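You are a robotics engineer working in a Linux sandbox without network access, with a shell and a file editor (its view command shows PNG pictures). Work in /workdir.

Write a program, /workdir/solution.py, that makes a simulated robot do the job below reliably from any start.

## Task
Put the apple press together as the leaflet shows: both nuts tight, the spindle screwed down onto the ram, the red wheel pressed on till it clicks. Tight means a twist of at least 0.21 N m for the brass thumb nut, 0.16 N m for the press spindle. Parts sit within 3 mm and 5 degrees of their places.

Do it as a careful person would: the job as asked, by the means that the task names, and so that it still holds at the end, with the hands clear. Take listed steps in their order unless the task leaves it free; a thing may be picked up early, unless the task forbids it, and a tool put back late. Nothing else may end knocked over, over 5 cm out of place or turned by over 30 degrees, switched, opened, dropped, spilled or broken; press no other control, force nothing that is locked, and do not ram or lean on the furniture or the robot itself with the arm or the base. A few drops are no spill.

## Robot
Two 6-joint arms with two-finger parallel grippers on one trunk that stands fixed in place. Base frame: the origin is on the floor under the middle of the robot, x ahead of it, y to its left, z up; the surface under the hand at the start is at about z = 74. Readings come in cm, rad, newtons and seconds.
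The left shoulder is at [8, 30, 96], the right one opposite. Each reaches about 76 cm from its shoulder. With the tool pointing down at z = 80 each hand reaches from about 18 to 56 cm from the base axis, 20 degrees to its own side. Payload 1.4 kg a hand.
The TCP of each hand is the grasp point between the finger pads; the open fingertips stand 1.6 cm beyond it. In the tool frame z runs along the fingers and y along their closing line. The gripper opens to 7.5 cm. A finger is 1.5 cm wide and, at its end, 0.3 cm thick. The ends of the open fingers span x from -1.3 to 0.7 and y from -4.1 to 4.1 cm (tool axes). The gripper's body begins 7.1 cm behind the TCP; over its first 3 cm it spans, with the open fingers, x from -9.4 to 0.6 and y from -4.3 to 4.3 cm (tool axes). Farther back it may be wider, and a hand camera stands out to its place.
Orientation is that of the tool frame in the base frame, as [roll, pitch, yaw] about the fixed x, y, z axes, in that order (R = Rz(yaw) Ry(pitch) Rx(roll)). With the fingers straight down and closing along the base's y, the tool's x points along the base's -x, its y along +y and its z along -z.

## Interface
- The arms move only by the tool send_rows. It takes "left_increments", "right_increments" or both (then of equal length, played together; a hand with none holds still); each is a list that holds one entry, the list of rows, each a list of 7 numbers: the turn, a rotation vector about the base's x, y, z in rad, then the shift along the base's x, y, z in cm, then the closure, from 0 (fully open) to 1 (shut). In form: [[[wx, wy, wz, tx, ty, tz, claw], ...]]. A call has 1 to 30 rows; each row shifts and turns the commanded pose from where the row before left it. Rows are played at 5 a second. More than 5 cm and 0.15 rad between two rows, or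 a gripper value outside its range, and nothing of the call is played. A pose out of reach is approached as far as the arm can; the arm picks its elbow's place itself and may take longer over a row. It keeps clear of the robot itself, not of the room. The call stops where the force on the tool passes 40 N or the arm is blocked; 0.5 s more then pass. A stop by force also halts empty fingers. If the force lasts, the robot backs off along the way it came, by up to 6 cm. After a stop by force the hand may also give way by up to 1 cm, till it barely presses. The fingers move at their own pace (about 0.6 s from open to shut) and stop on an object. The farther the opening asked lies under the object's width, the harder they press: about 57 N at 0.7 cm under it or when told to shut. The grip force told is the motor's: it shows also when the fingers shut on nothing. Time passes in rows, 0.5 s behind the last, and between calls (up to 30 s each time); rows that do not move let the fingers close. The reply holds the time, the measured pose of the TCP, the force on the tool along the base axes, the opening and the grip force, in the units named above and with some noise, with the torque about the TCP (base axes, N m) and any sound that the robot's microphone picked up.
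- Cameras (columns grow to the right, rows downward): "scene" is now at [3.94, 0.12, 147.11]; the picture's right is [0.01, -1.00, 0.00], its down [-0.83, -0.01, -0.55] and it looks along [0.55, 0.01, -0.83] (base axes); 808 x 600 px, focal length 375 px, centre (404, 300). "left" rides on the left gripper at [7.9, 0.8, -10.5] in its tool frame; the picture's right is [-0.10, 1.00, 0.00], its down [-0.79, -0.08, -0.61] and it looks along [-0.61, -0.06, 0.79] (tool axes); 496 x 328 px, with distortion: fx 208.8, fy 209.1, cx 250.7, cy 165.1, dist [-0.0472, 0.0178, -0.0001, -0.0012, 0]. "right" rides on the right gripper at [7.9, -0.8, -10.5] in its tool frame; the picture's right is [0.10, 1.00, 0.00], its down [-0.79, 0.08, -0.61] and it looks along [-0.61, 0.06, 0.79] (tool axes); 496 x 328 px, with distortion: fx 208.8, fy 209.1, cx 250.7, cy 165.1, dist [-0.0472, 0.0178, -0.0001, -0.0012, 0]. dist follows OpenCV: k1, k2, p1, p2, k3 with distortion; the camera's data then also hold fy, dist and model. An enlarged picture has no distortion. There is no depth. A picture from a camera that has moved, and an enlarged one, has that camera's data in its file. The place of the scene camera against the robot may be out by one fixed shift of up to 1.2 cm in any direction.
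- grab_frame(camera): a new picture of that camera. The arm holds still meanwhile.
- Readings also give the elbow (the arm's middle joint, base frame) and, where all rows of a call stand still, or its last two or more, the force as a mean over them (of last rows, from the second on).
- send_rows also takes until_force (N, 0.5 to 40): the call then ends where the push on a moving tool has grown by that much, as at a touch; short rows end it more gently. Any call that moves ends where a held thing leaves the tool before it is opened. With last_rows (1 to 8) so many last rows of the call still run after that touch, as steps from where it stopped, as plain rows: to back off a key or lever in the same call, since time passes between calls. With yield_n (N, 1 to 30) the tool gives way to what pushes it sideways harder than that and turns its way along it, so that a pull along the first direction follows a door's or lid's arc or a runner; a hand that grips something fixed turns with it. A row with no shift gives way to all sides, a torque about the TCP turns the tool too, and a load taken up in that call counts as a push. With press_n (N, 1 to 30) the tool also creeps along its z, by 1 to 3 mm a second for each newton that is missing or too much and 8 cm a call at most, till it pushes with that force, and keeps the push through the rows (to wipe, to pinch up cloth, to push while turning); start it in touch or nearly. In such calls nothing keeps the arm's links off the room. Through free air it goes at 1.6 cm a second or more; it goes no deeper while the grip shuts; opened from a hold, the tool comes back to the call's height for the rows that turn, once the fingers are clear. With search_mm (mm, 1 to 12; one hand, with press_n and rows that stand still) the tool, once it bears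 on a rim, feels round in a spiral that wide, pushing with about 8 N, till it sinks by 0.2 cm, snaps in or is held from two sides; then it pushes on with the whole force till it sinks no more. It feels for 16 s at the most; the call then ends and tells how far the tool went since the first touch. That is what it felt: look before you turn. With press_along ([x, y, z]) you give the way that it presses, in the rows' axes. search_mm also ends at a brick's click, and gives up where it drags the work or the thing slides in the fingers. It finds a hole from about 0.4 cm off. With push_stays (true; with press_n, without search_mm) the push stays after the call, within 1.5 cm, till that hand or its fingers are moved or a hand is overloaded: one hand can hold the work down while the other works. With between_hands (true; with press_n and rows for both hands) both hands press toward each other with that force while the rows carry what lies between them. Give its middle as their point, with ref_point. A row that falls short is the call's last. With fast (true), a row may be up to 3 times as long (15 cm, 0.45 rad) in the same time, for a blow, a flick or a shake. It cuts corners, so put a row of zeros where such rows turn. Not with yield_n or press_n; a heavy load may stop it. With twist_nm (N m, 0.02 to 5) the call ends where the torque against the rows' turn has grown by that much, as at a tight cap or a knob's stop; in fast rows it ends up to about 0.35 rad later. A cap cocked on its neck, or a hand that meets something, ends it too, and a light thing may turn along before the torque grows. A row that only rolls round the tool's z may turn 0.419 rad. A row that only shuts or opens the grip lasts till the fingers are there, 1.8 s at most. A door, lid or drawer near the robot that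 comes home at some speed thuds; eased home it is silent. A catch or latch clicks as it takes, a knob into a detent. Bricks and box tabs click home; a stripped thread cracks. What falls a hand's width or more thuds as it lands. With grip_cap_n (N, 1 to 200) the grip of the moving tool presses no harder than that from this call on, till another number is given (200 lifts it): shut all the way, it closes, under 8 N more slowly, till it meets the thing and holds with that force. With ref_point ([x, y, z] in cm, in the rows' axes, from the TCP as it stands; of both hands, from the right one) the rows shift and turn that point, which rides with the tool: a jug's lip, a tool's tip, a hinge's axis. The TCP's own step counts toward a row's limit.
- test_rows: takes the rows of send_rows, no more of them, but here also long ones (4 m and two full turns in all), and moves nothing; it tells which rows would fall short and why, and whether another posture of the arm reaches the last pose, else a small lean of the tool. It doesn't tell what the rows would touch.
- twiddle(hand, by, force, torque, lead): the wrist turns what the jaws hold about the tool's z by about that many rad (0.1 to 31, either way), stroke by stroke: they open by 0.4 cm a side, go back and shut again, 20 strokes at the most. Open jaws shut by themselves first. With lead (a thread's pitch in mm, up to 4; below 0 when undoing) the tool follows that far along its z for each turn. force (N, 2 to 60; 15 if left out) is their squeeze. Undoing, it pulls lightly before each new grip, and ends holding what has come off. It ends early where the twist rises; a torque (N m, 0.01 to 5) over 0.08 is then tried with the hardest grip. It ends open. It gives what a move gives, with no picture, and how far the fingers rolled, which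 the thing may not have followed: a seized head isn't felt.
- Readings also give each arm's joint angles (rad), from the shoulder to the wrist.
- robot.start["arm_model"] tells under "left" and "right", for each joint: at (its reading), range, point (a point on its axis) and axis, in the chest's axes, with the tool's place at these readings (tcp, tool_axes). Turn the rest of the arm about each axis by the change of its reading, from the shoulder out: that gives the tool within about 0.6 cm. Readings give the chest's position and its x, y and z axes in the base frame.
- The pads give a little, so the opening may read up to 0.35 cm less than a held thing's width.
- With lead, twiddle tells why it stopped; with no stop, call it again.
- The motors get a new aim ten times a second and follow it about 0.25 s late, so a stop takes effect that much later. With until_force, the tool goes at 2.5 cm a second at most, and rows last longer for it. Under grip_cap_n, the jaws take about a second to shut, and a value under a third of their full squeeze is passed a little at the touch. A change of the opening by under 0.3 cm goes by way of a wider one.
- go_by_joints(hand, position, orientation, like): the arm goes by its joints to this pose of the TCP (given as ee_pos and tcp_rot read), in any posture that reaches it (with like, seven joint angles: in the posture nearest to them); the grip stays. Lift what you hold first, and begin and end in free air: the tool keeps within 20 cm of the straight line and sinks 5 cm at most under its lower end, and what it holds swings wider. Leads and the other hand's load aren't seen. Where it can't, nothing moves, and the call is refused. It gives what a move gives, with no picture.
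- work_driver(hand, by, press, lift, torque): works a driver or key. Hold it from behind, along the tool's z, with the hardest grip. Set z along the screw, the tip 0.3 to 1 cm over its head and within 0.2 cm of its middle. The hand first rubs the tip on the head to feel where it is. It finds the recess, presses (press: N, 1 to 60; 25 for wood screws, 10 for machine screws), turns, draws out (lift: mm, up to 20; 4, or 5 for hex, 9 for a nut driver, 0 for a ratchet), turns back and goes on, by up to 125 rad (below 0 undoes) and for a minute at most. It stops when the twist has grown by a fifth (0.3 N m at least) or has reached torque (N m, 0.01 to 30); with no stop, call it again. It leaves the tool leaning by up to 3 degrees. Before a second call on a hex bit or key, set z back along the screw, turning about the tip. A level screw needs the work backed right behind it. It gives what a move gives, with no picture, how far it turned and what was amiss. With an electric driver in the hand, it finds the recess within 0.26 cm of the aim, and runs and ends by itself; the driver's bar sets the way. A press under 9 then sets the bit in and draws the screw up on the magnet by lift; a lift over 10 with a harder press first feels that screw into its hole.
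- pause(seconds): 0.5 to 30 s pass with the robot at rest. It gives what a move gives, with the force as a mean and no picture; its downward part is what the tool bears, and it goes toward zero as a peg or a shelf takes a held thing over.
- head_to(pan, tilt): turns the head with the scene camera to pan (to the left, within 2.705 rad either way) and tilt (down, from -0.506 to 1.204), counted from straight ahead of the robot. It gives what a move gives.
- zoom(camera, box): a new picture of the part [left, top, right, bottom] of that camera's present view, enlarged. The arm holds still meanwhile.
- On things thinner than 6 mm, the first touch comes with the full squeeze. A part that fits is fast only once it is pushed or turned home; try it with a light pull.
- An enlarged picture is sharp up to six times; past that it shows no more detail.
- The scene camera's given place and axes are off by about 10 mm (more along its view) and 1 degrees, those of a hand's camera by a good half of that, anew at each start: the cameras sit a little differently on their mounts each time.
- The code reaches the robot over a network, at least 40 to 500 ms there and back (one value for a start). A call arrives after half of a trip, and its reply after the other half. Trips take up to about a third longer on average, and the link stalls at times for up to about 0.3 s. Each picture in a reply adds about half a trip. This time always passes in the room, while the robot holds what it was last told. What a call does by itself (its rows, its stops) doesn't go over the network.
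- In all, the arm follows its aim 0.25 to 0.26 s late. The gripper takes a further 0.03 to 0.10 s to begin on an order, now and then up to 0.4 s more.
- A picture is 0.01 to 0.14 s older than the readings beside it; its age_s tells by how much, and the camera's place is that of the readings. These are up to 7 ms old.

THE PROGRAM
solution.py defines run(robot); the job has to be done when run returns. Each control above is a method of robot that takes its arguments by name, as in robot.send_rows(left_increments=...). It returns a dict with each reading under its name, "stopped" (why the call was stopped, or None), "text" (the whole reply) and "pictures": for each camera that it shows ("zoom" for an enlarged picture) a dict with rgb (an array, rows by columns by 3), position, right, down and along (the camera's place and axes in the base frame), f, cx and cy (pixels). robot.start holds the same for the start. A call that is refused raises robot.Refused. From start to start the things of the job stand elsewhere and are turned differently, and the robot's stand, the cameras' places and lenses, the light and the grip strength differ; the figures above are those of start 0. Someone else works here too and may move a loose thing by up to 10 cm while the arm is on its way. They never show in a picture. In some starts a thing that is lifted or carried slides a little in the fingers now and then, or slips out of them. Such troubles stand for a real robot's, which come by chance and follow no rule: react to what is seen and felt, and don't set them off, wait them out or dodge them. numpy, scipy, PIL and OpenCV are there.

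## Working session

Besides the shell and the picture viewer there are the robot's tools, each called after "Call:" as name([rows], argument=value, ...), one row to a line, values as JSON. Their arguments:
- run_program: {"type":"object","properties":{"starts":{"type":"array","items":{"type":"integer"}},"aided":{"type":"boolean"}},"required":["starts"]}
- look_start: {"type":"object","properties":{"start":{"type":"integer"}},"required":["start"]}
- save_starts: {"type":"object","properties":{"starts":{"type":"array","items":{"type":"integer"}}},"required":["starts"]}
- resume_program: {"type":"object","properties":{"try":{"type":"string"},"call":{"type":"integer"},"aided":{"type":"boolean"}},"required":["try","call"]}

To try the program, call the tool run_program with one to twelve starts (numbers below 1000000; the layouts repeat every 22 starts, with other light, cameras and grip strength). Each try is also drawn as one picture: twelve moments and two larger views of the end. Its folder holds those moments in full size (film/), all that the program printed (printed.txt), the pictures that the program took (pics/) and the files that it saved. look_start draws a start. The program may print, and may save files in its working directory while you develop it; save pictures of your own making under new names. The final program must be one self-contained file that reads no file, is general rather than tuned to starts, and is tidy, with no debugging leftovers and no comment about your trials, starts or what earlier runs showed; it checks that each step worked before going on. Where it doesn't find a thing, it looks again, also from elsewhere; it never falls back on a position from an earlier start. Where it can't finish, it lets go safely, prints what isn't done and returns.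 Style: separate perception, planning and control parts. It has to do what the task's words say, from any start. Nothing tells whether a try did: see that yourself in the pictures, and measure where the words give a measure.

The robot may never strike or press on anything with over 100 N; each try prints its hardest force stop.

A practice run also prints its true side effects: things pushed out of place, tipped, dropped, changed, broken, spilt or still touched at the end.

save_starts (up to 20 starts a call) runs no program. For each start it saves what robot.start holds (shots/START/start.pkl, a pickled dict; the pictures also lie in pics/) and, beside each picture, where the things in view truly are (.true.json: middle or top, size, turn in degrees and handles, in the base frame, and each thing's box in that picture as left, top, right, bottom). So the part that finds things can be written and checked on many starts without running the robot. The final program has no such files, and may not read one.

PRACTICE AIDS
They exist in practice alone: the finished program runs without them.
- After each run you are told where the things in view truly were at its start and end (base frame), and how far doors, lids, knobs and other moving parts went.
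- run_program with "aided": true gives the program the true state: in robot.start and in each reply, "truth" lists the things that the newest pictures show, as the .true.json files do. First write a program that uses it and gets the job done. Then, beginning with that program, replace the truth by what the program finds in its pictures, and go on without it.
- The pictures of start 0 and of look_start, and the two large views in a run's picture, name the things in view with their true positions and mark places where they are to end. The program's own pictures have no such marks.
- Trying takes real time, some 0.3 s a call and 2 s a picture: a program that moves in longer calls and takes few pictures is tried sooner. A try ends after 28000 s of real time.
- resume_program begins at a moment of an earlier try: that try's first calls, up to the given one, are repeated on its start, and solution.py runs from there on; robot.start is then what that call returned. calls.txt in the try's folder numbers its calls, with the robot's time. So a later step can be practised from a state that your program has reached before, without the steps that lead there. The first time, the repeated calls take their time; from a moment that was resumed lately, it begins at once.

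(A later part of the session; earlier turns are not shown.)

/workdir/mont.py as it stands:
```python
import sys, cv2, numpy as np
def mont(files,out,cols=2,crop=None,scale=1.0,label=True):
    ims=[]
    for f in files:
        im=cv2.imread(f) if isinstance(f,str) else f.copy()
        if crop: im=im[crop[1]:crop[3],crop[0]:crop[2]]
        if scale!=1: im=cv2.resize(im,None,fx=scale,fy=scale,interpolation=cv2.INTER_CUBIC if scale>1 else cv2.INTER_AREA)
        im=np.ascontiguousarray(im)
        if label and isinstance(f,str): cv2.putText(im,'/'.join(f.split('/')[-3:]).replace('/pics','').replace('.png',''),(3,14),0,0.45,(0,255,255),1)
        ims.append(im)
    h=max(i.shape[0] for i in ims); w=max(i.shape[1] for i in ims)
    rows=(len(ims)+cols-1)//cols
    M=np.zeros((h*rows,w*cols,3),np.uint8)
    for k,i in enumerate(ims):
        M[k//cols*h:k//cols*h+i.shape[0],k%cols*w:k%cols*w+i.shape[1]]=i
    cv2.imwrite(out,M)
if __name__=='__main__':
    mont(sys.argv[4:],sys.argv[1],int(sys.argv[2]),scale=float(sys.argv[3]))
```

View /workdir/v/a.png

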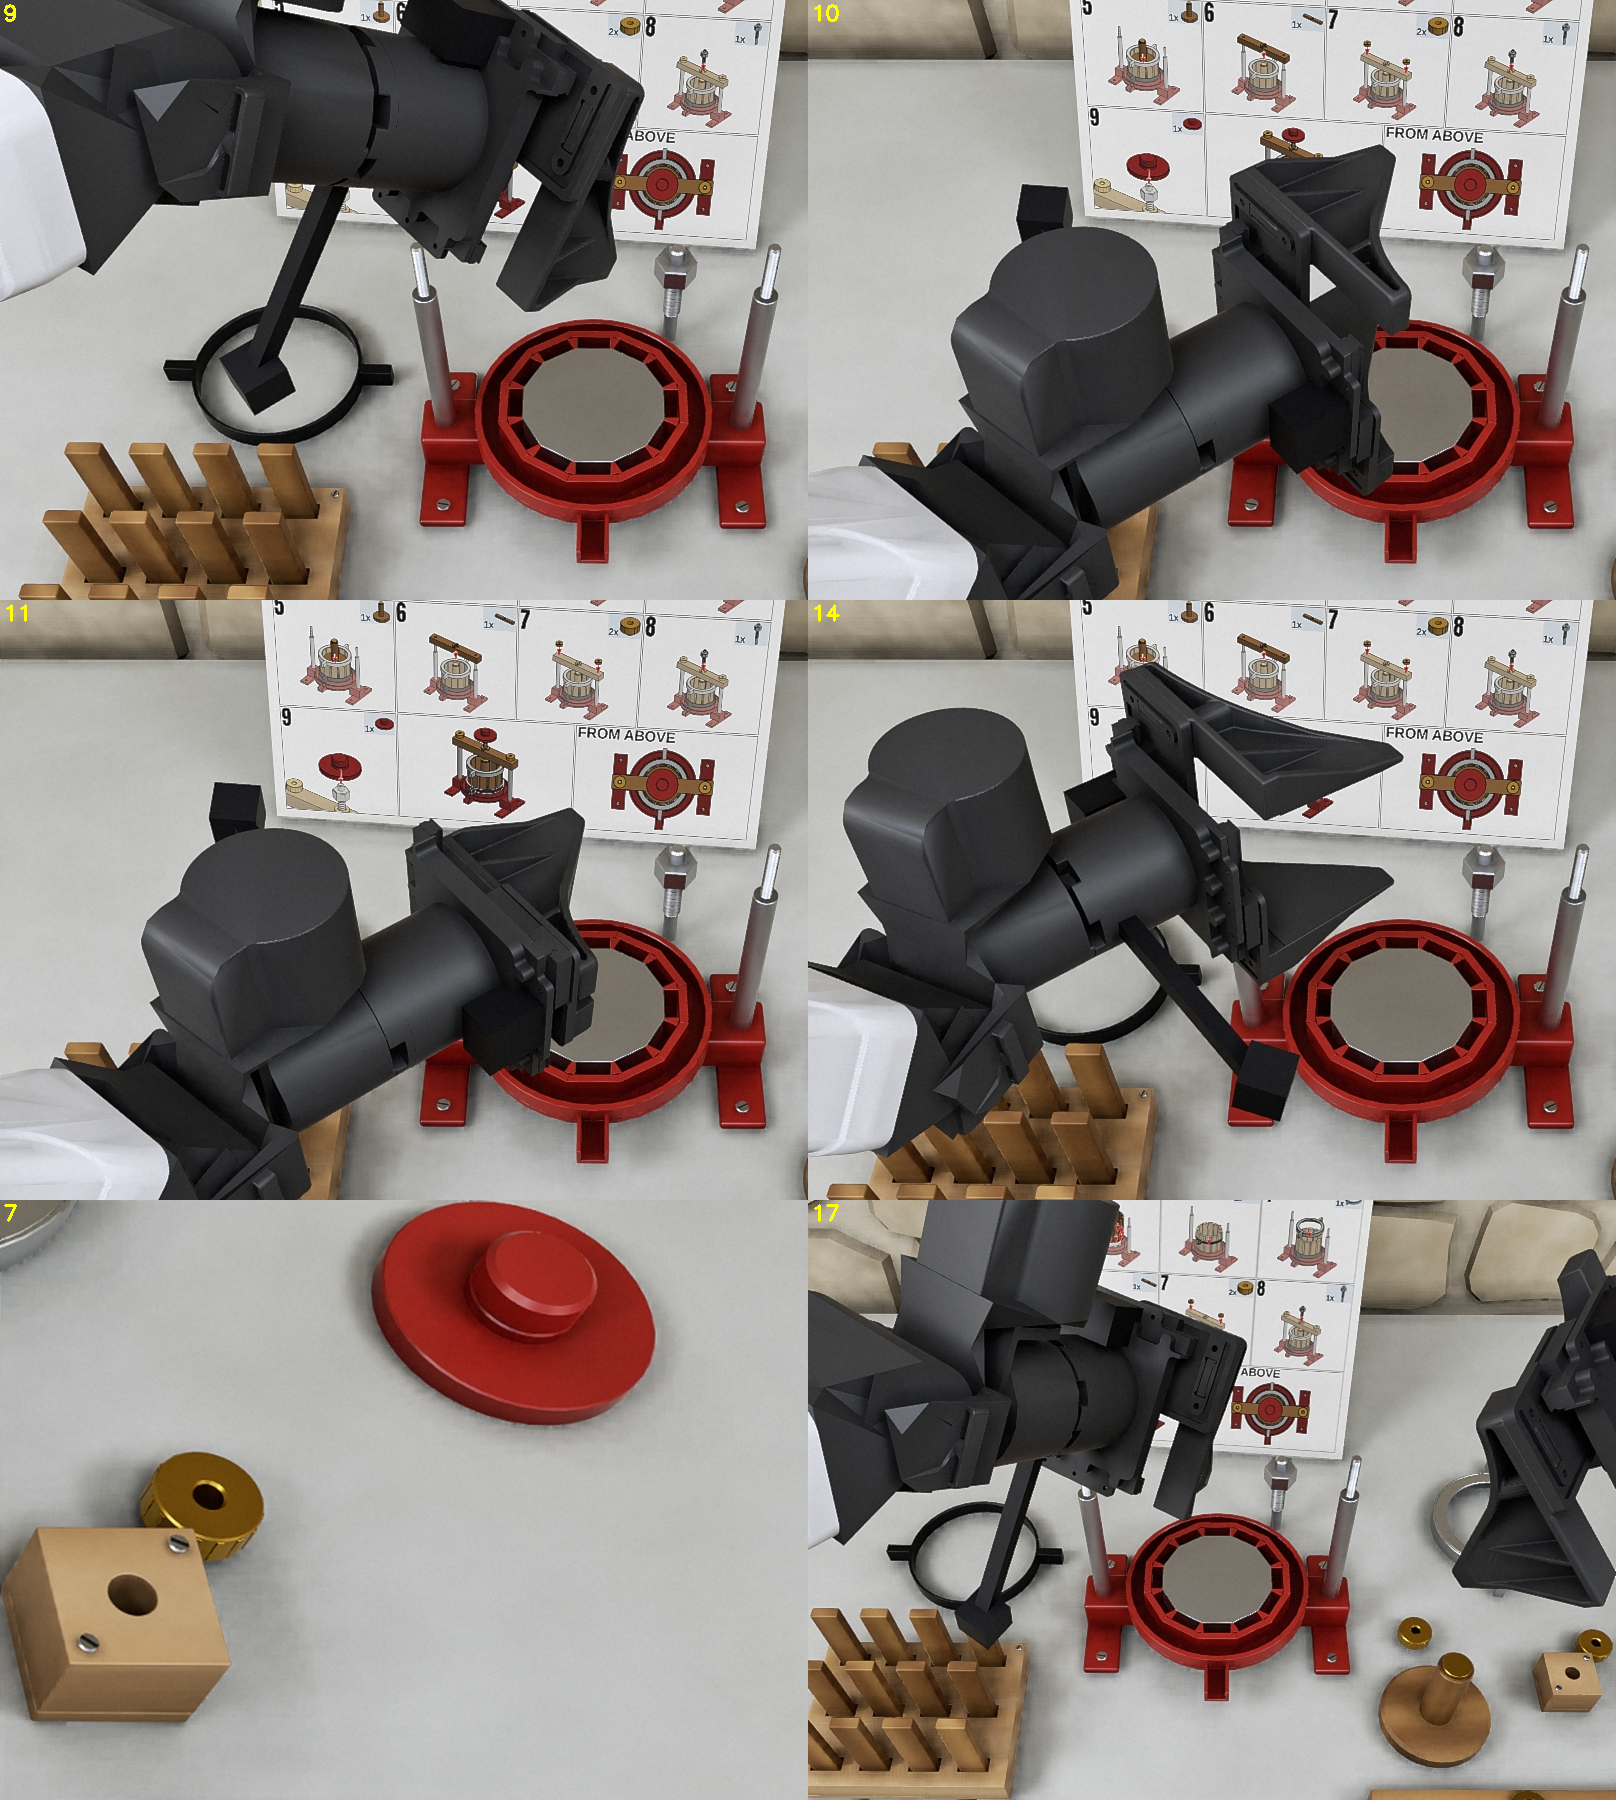

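View /workdir/v/b.png

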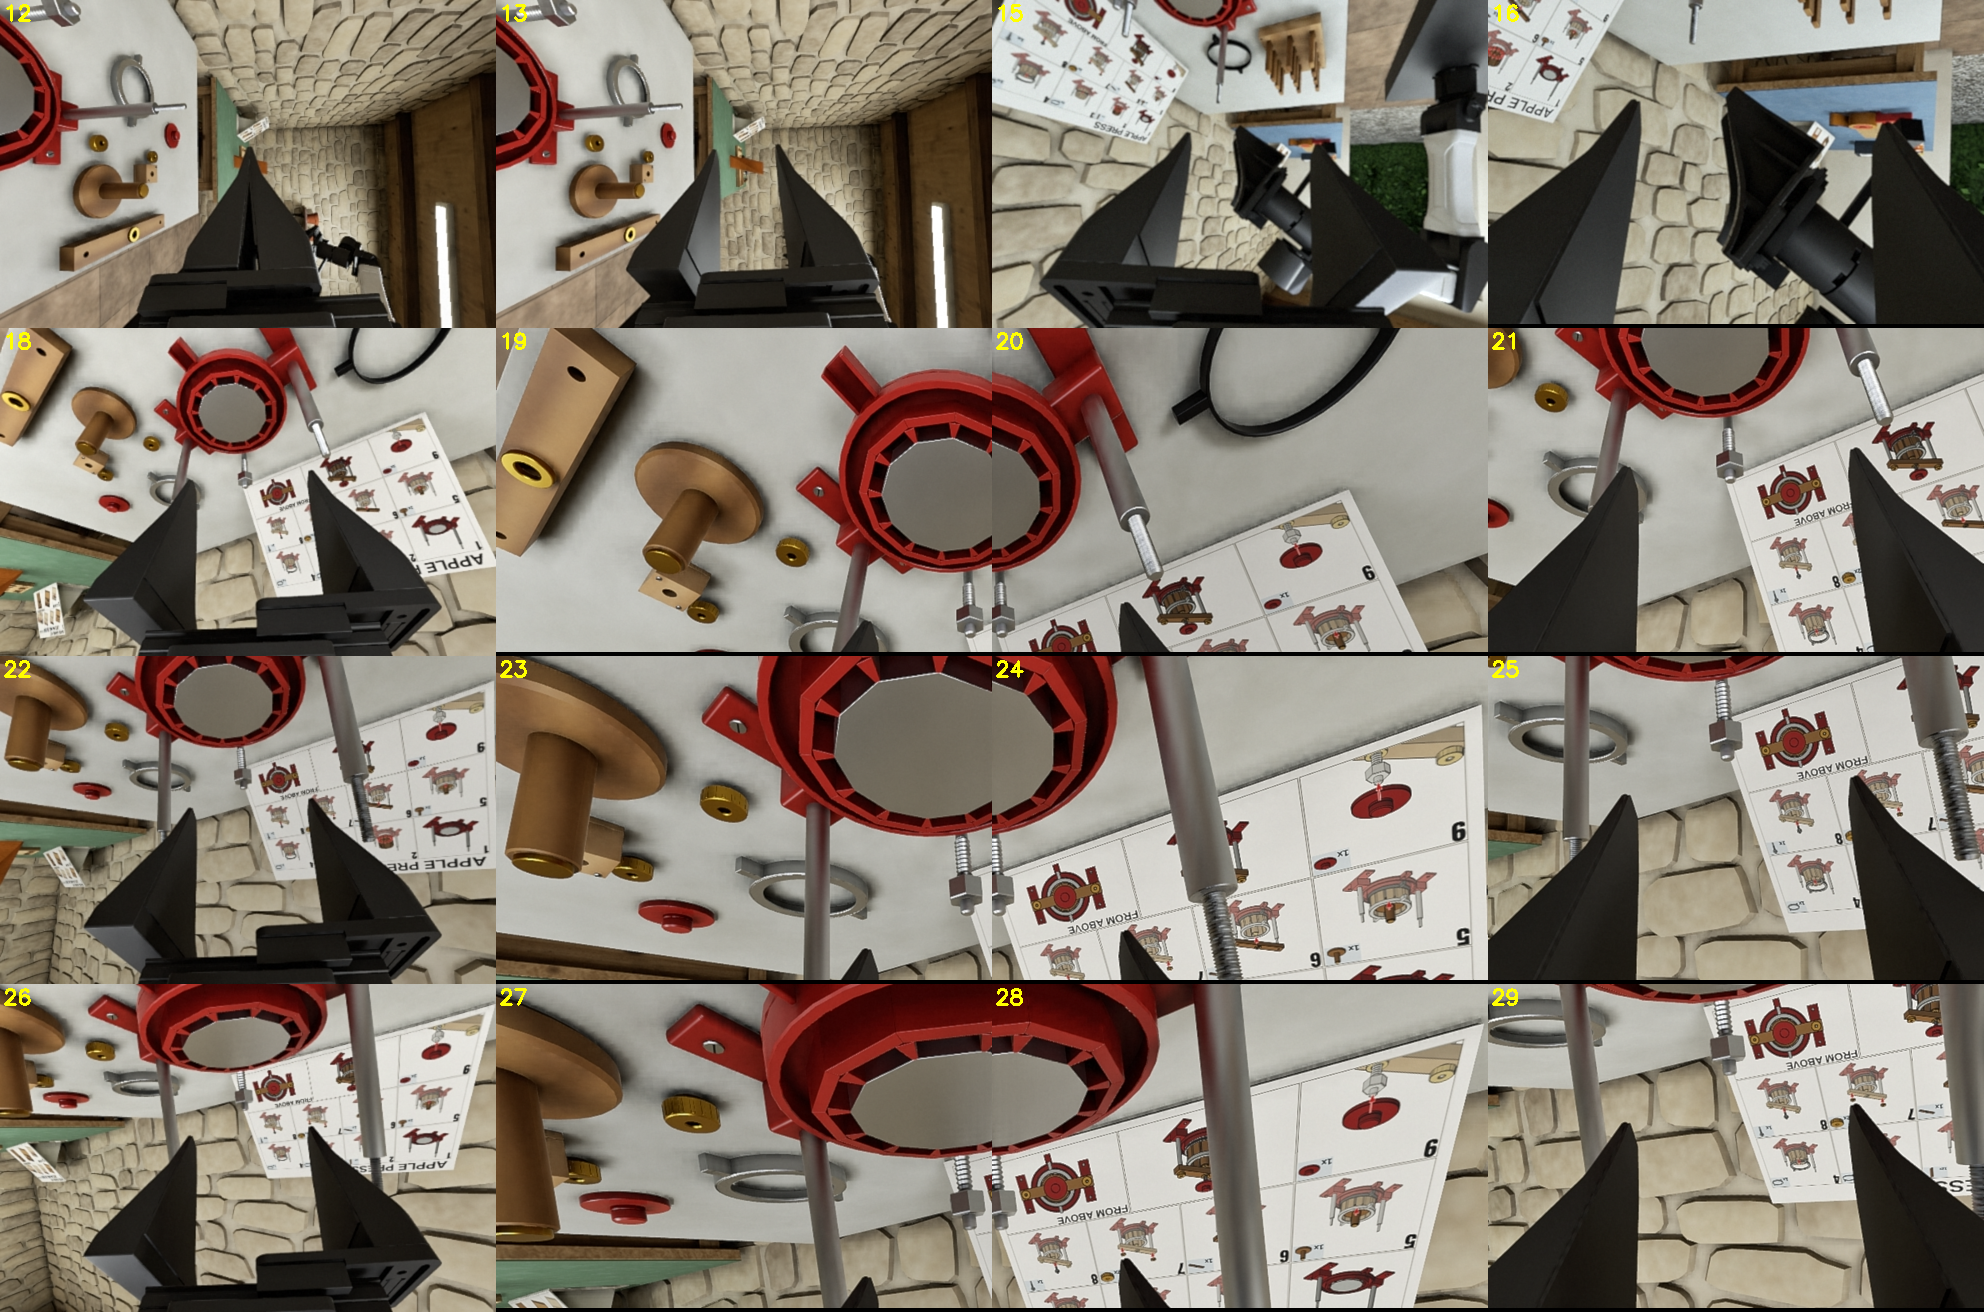

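View /workdir/v/c.png

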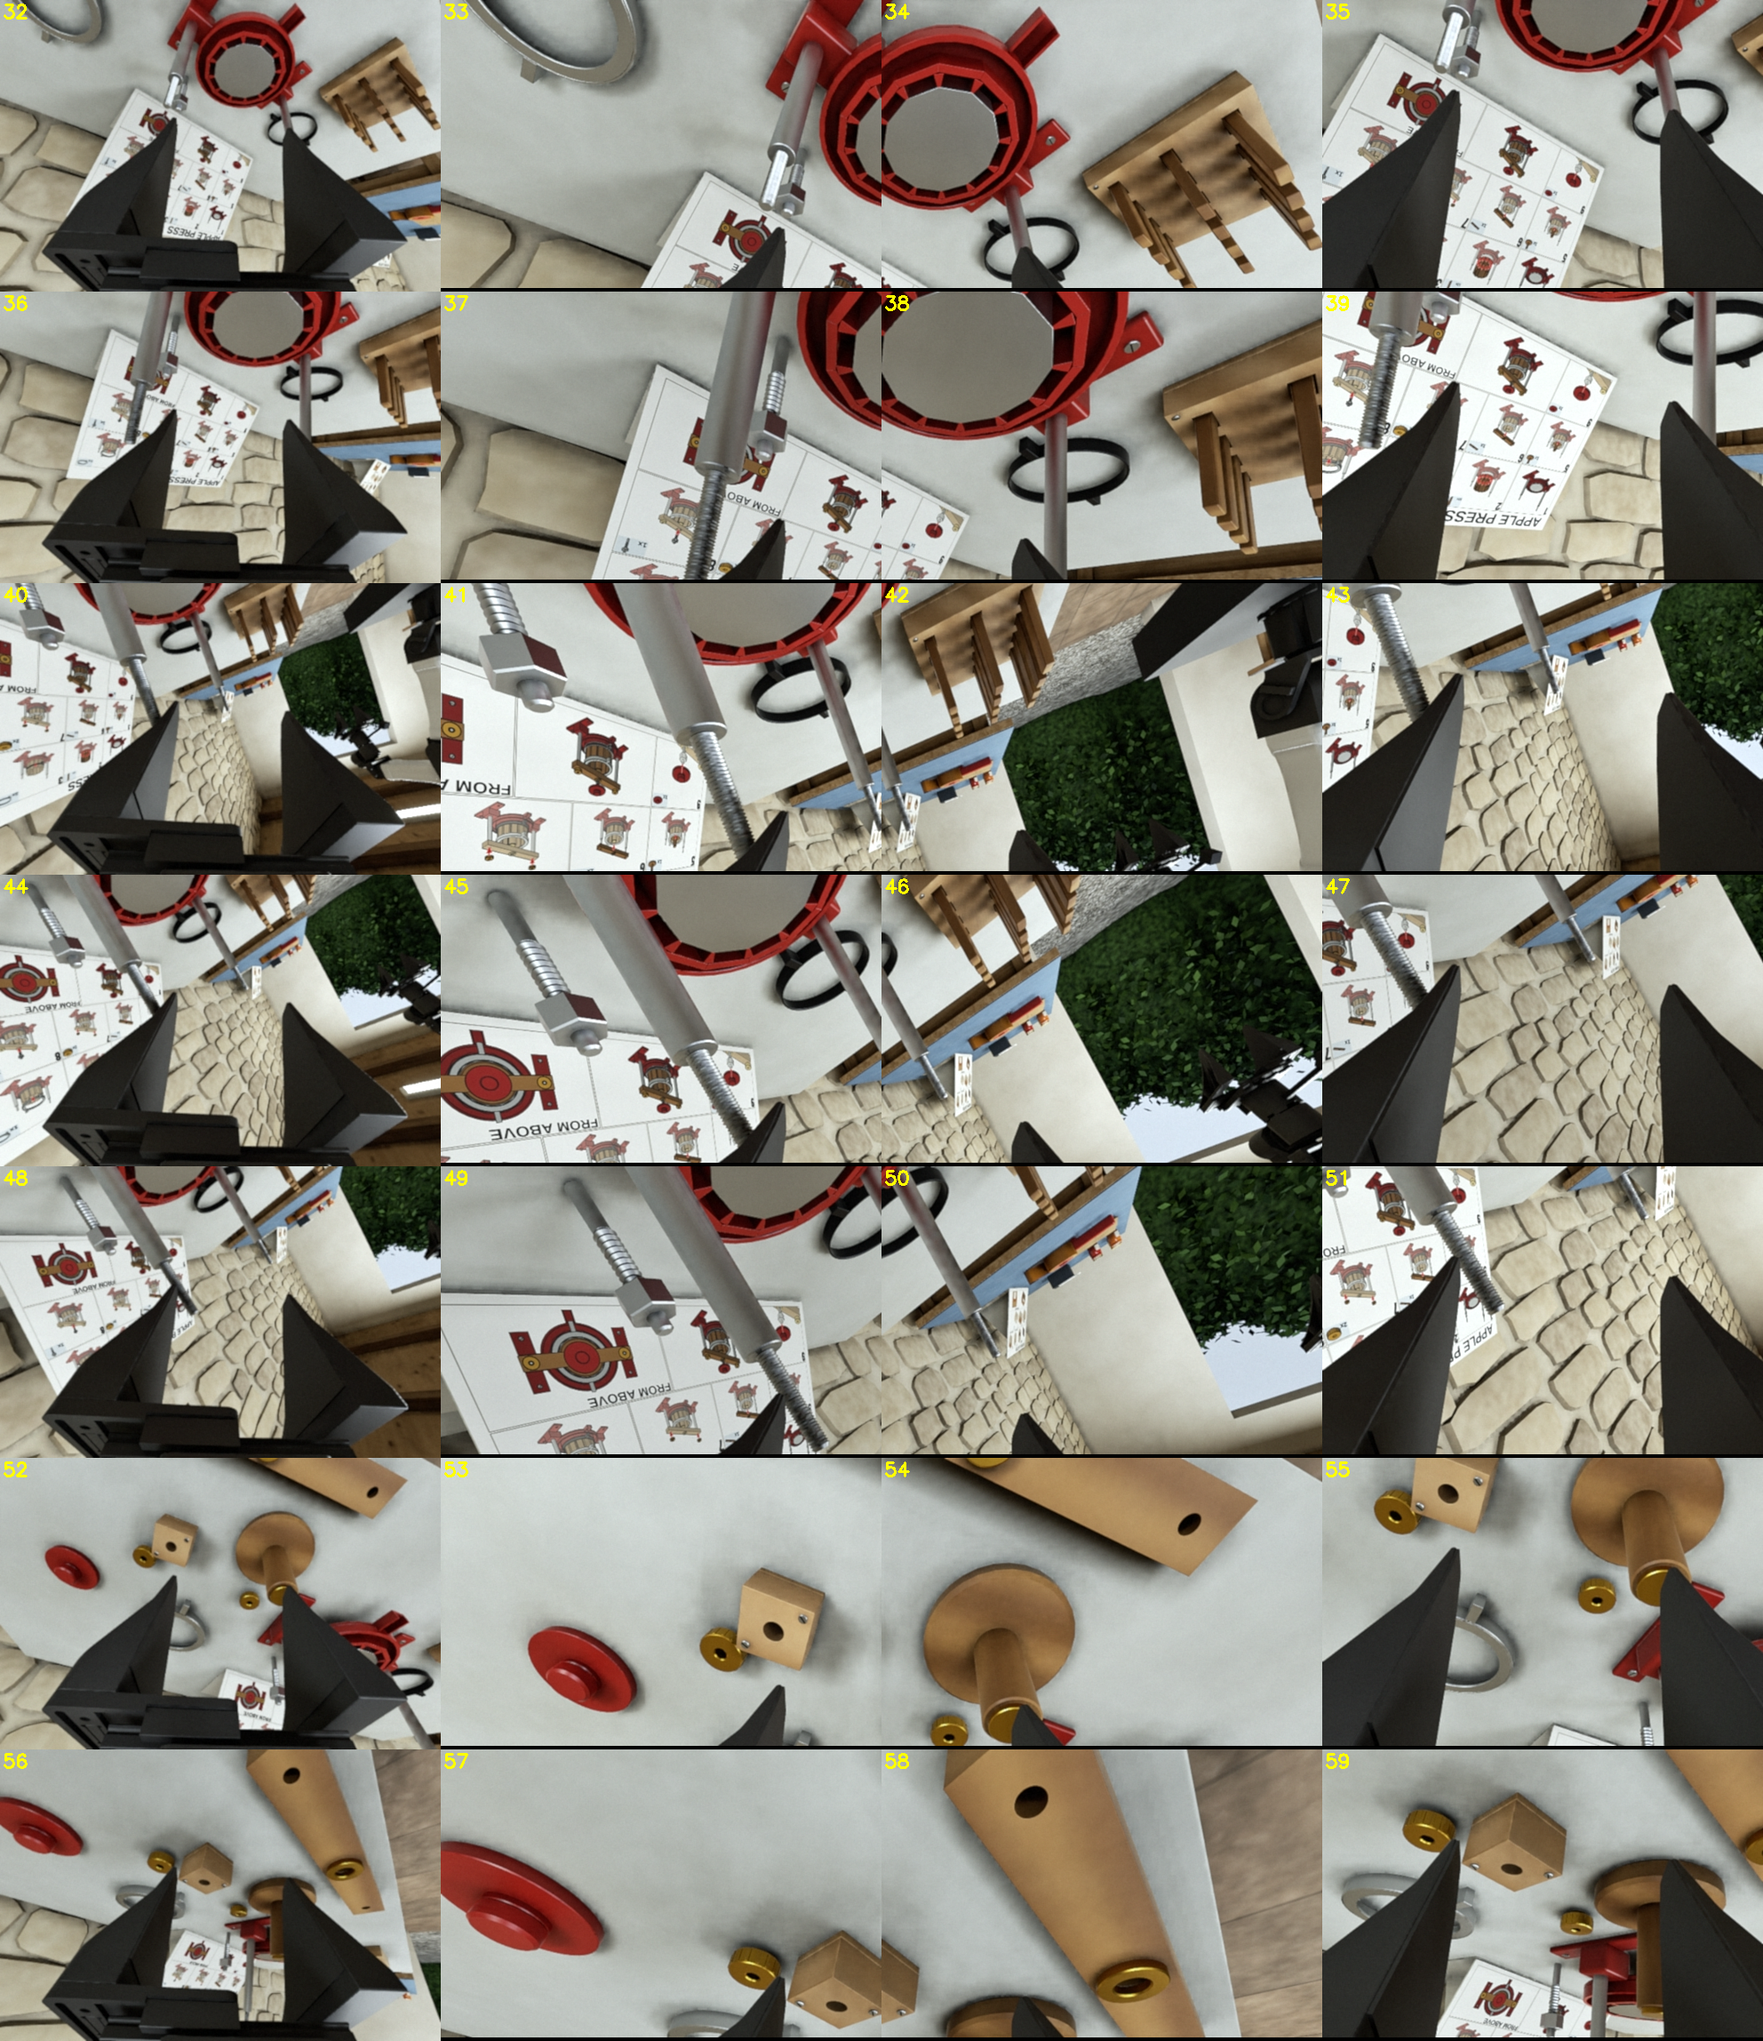

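```bash
cd /workdir; python3 -c "
import pickle,cv2
from mont import *
P=pickle.load(open('dev/photos0.pkl','rb'))
def c(i,b,s):
    im=P[i]['rgb'][b[1]:b[3],b[0]:b[2],::-1]; im=(255*(im/255.)**0.7).astype('uint8'); return cv2.resize(im,None,fx=s,fy=s,interpolation=cv2.INTER_CUBIC)
mont([c(1,(200,270,620,580),2),c(27,(230,0,496,200),3.1),c(45,(0,0,270,210),3),c(4,(150,80,660,500),1.5)],'v/a.png',2)
"
```

```text
(no output)
```

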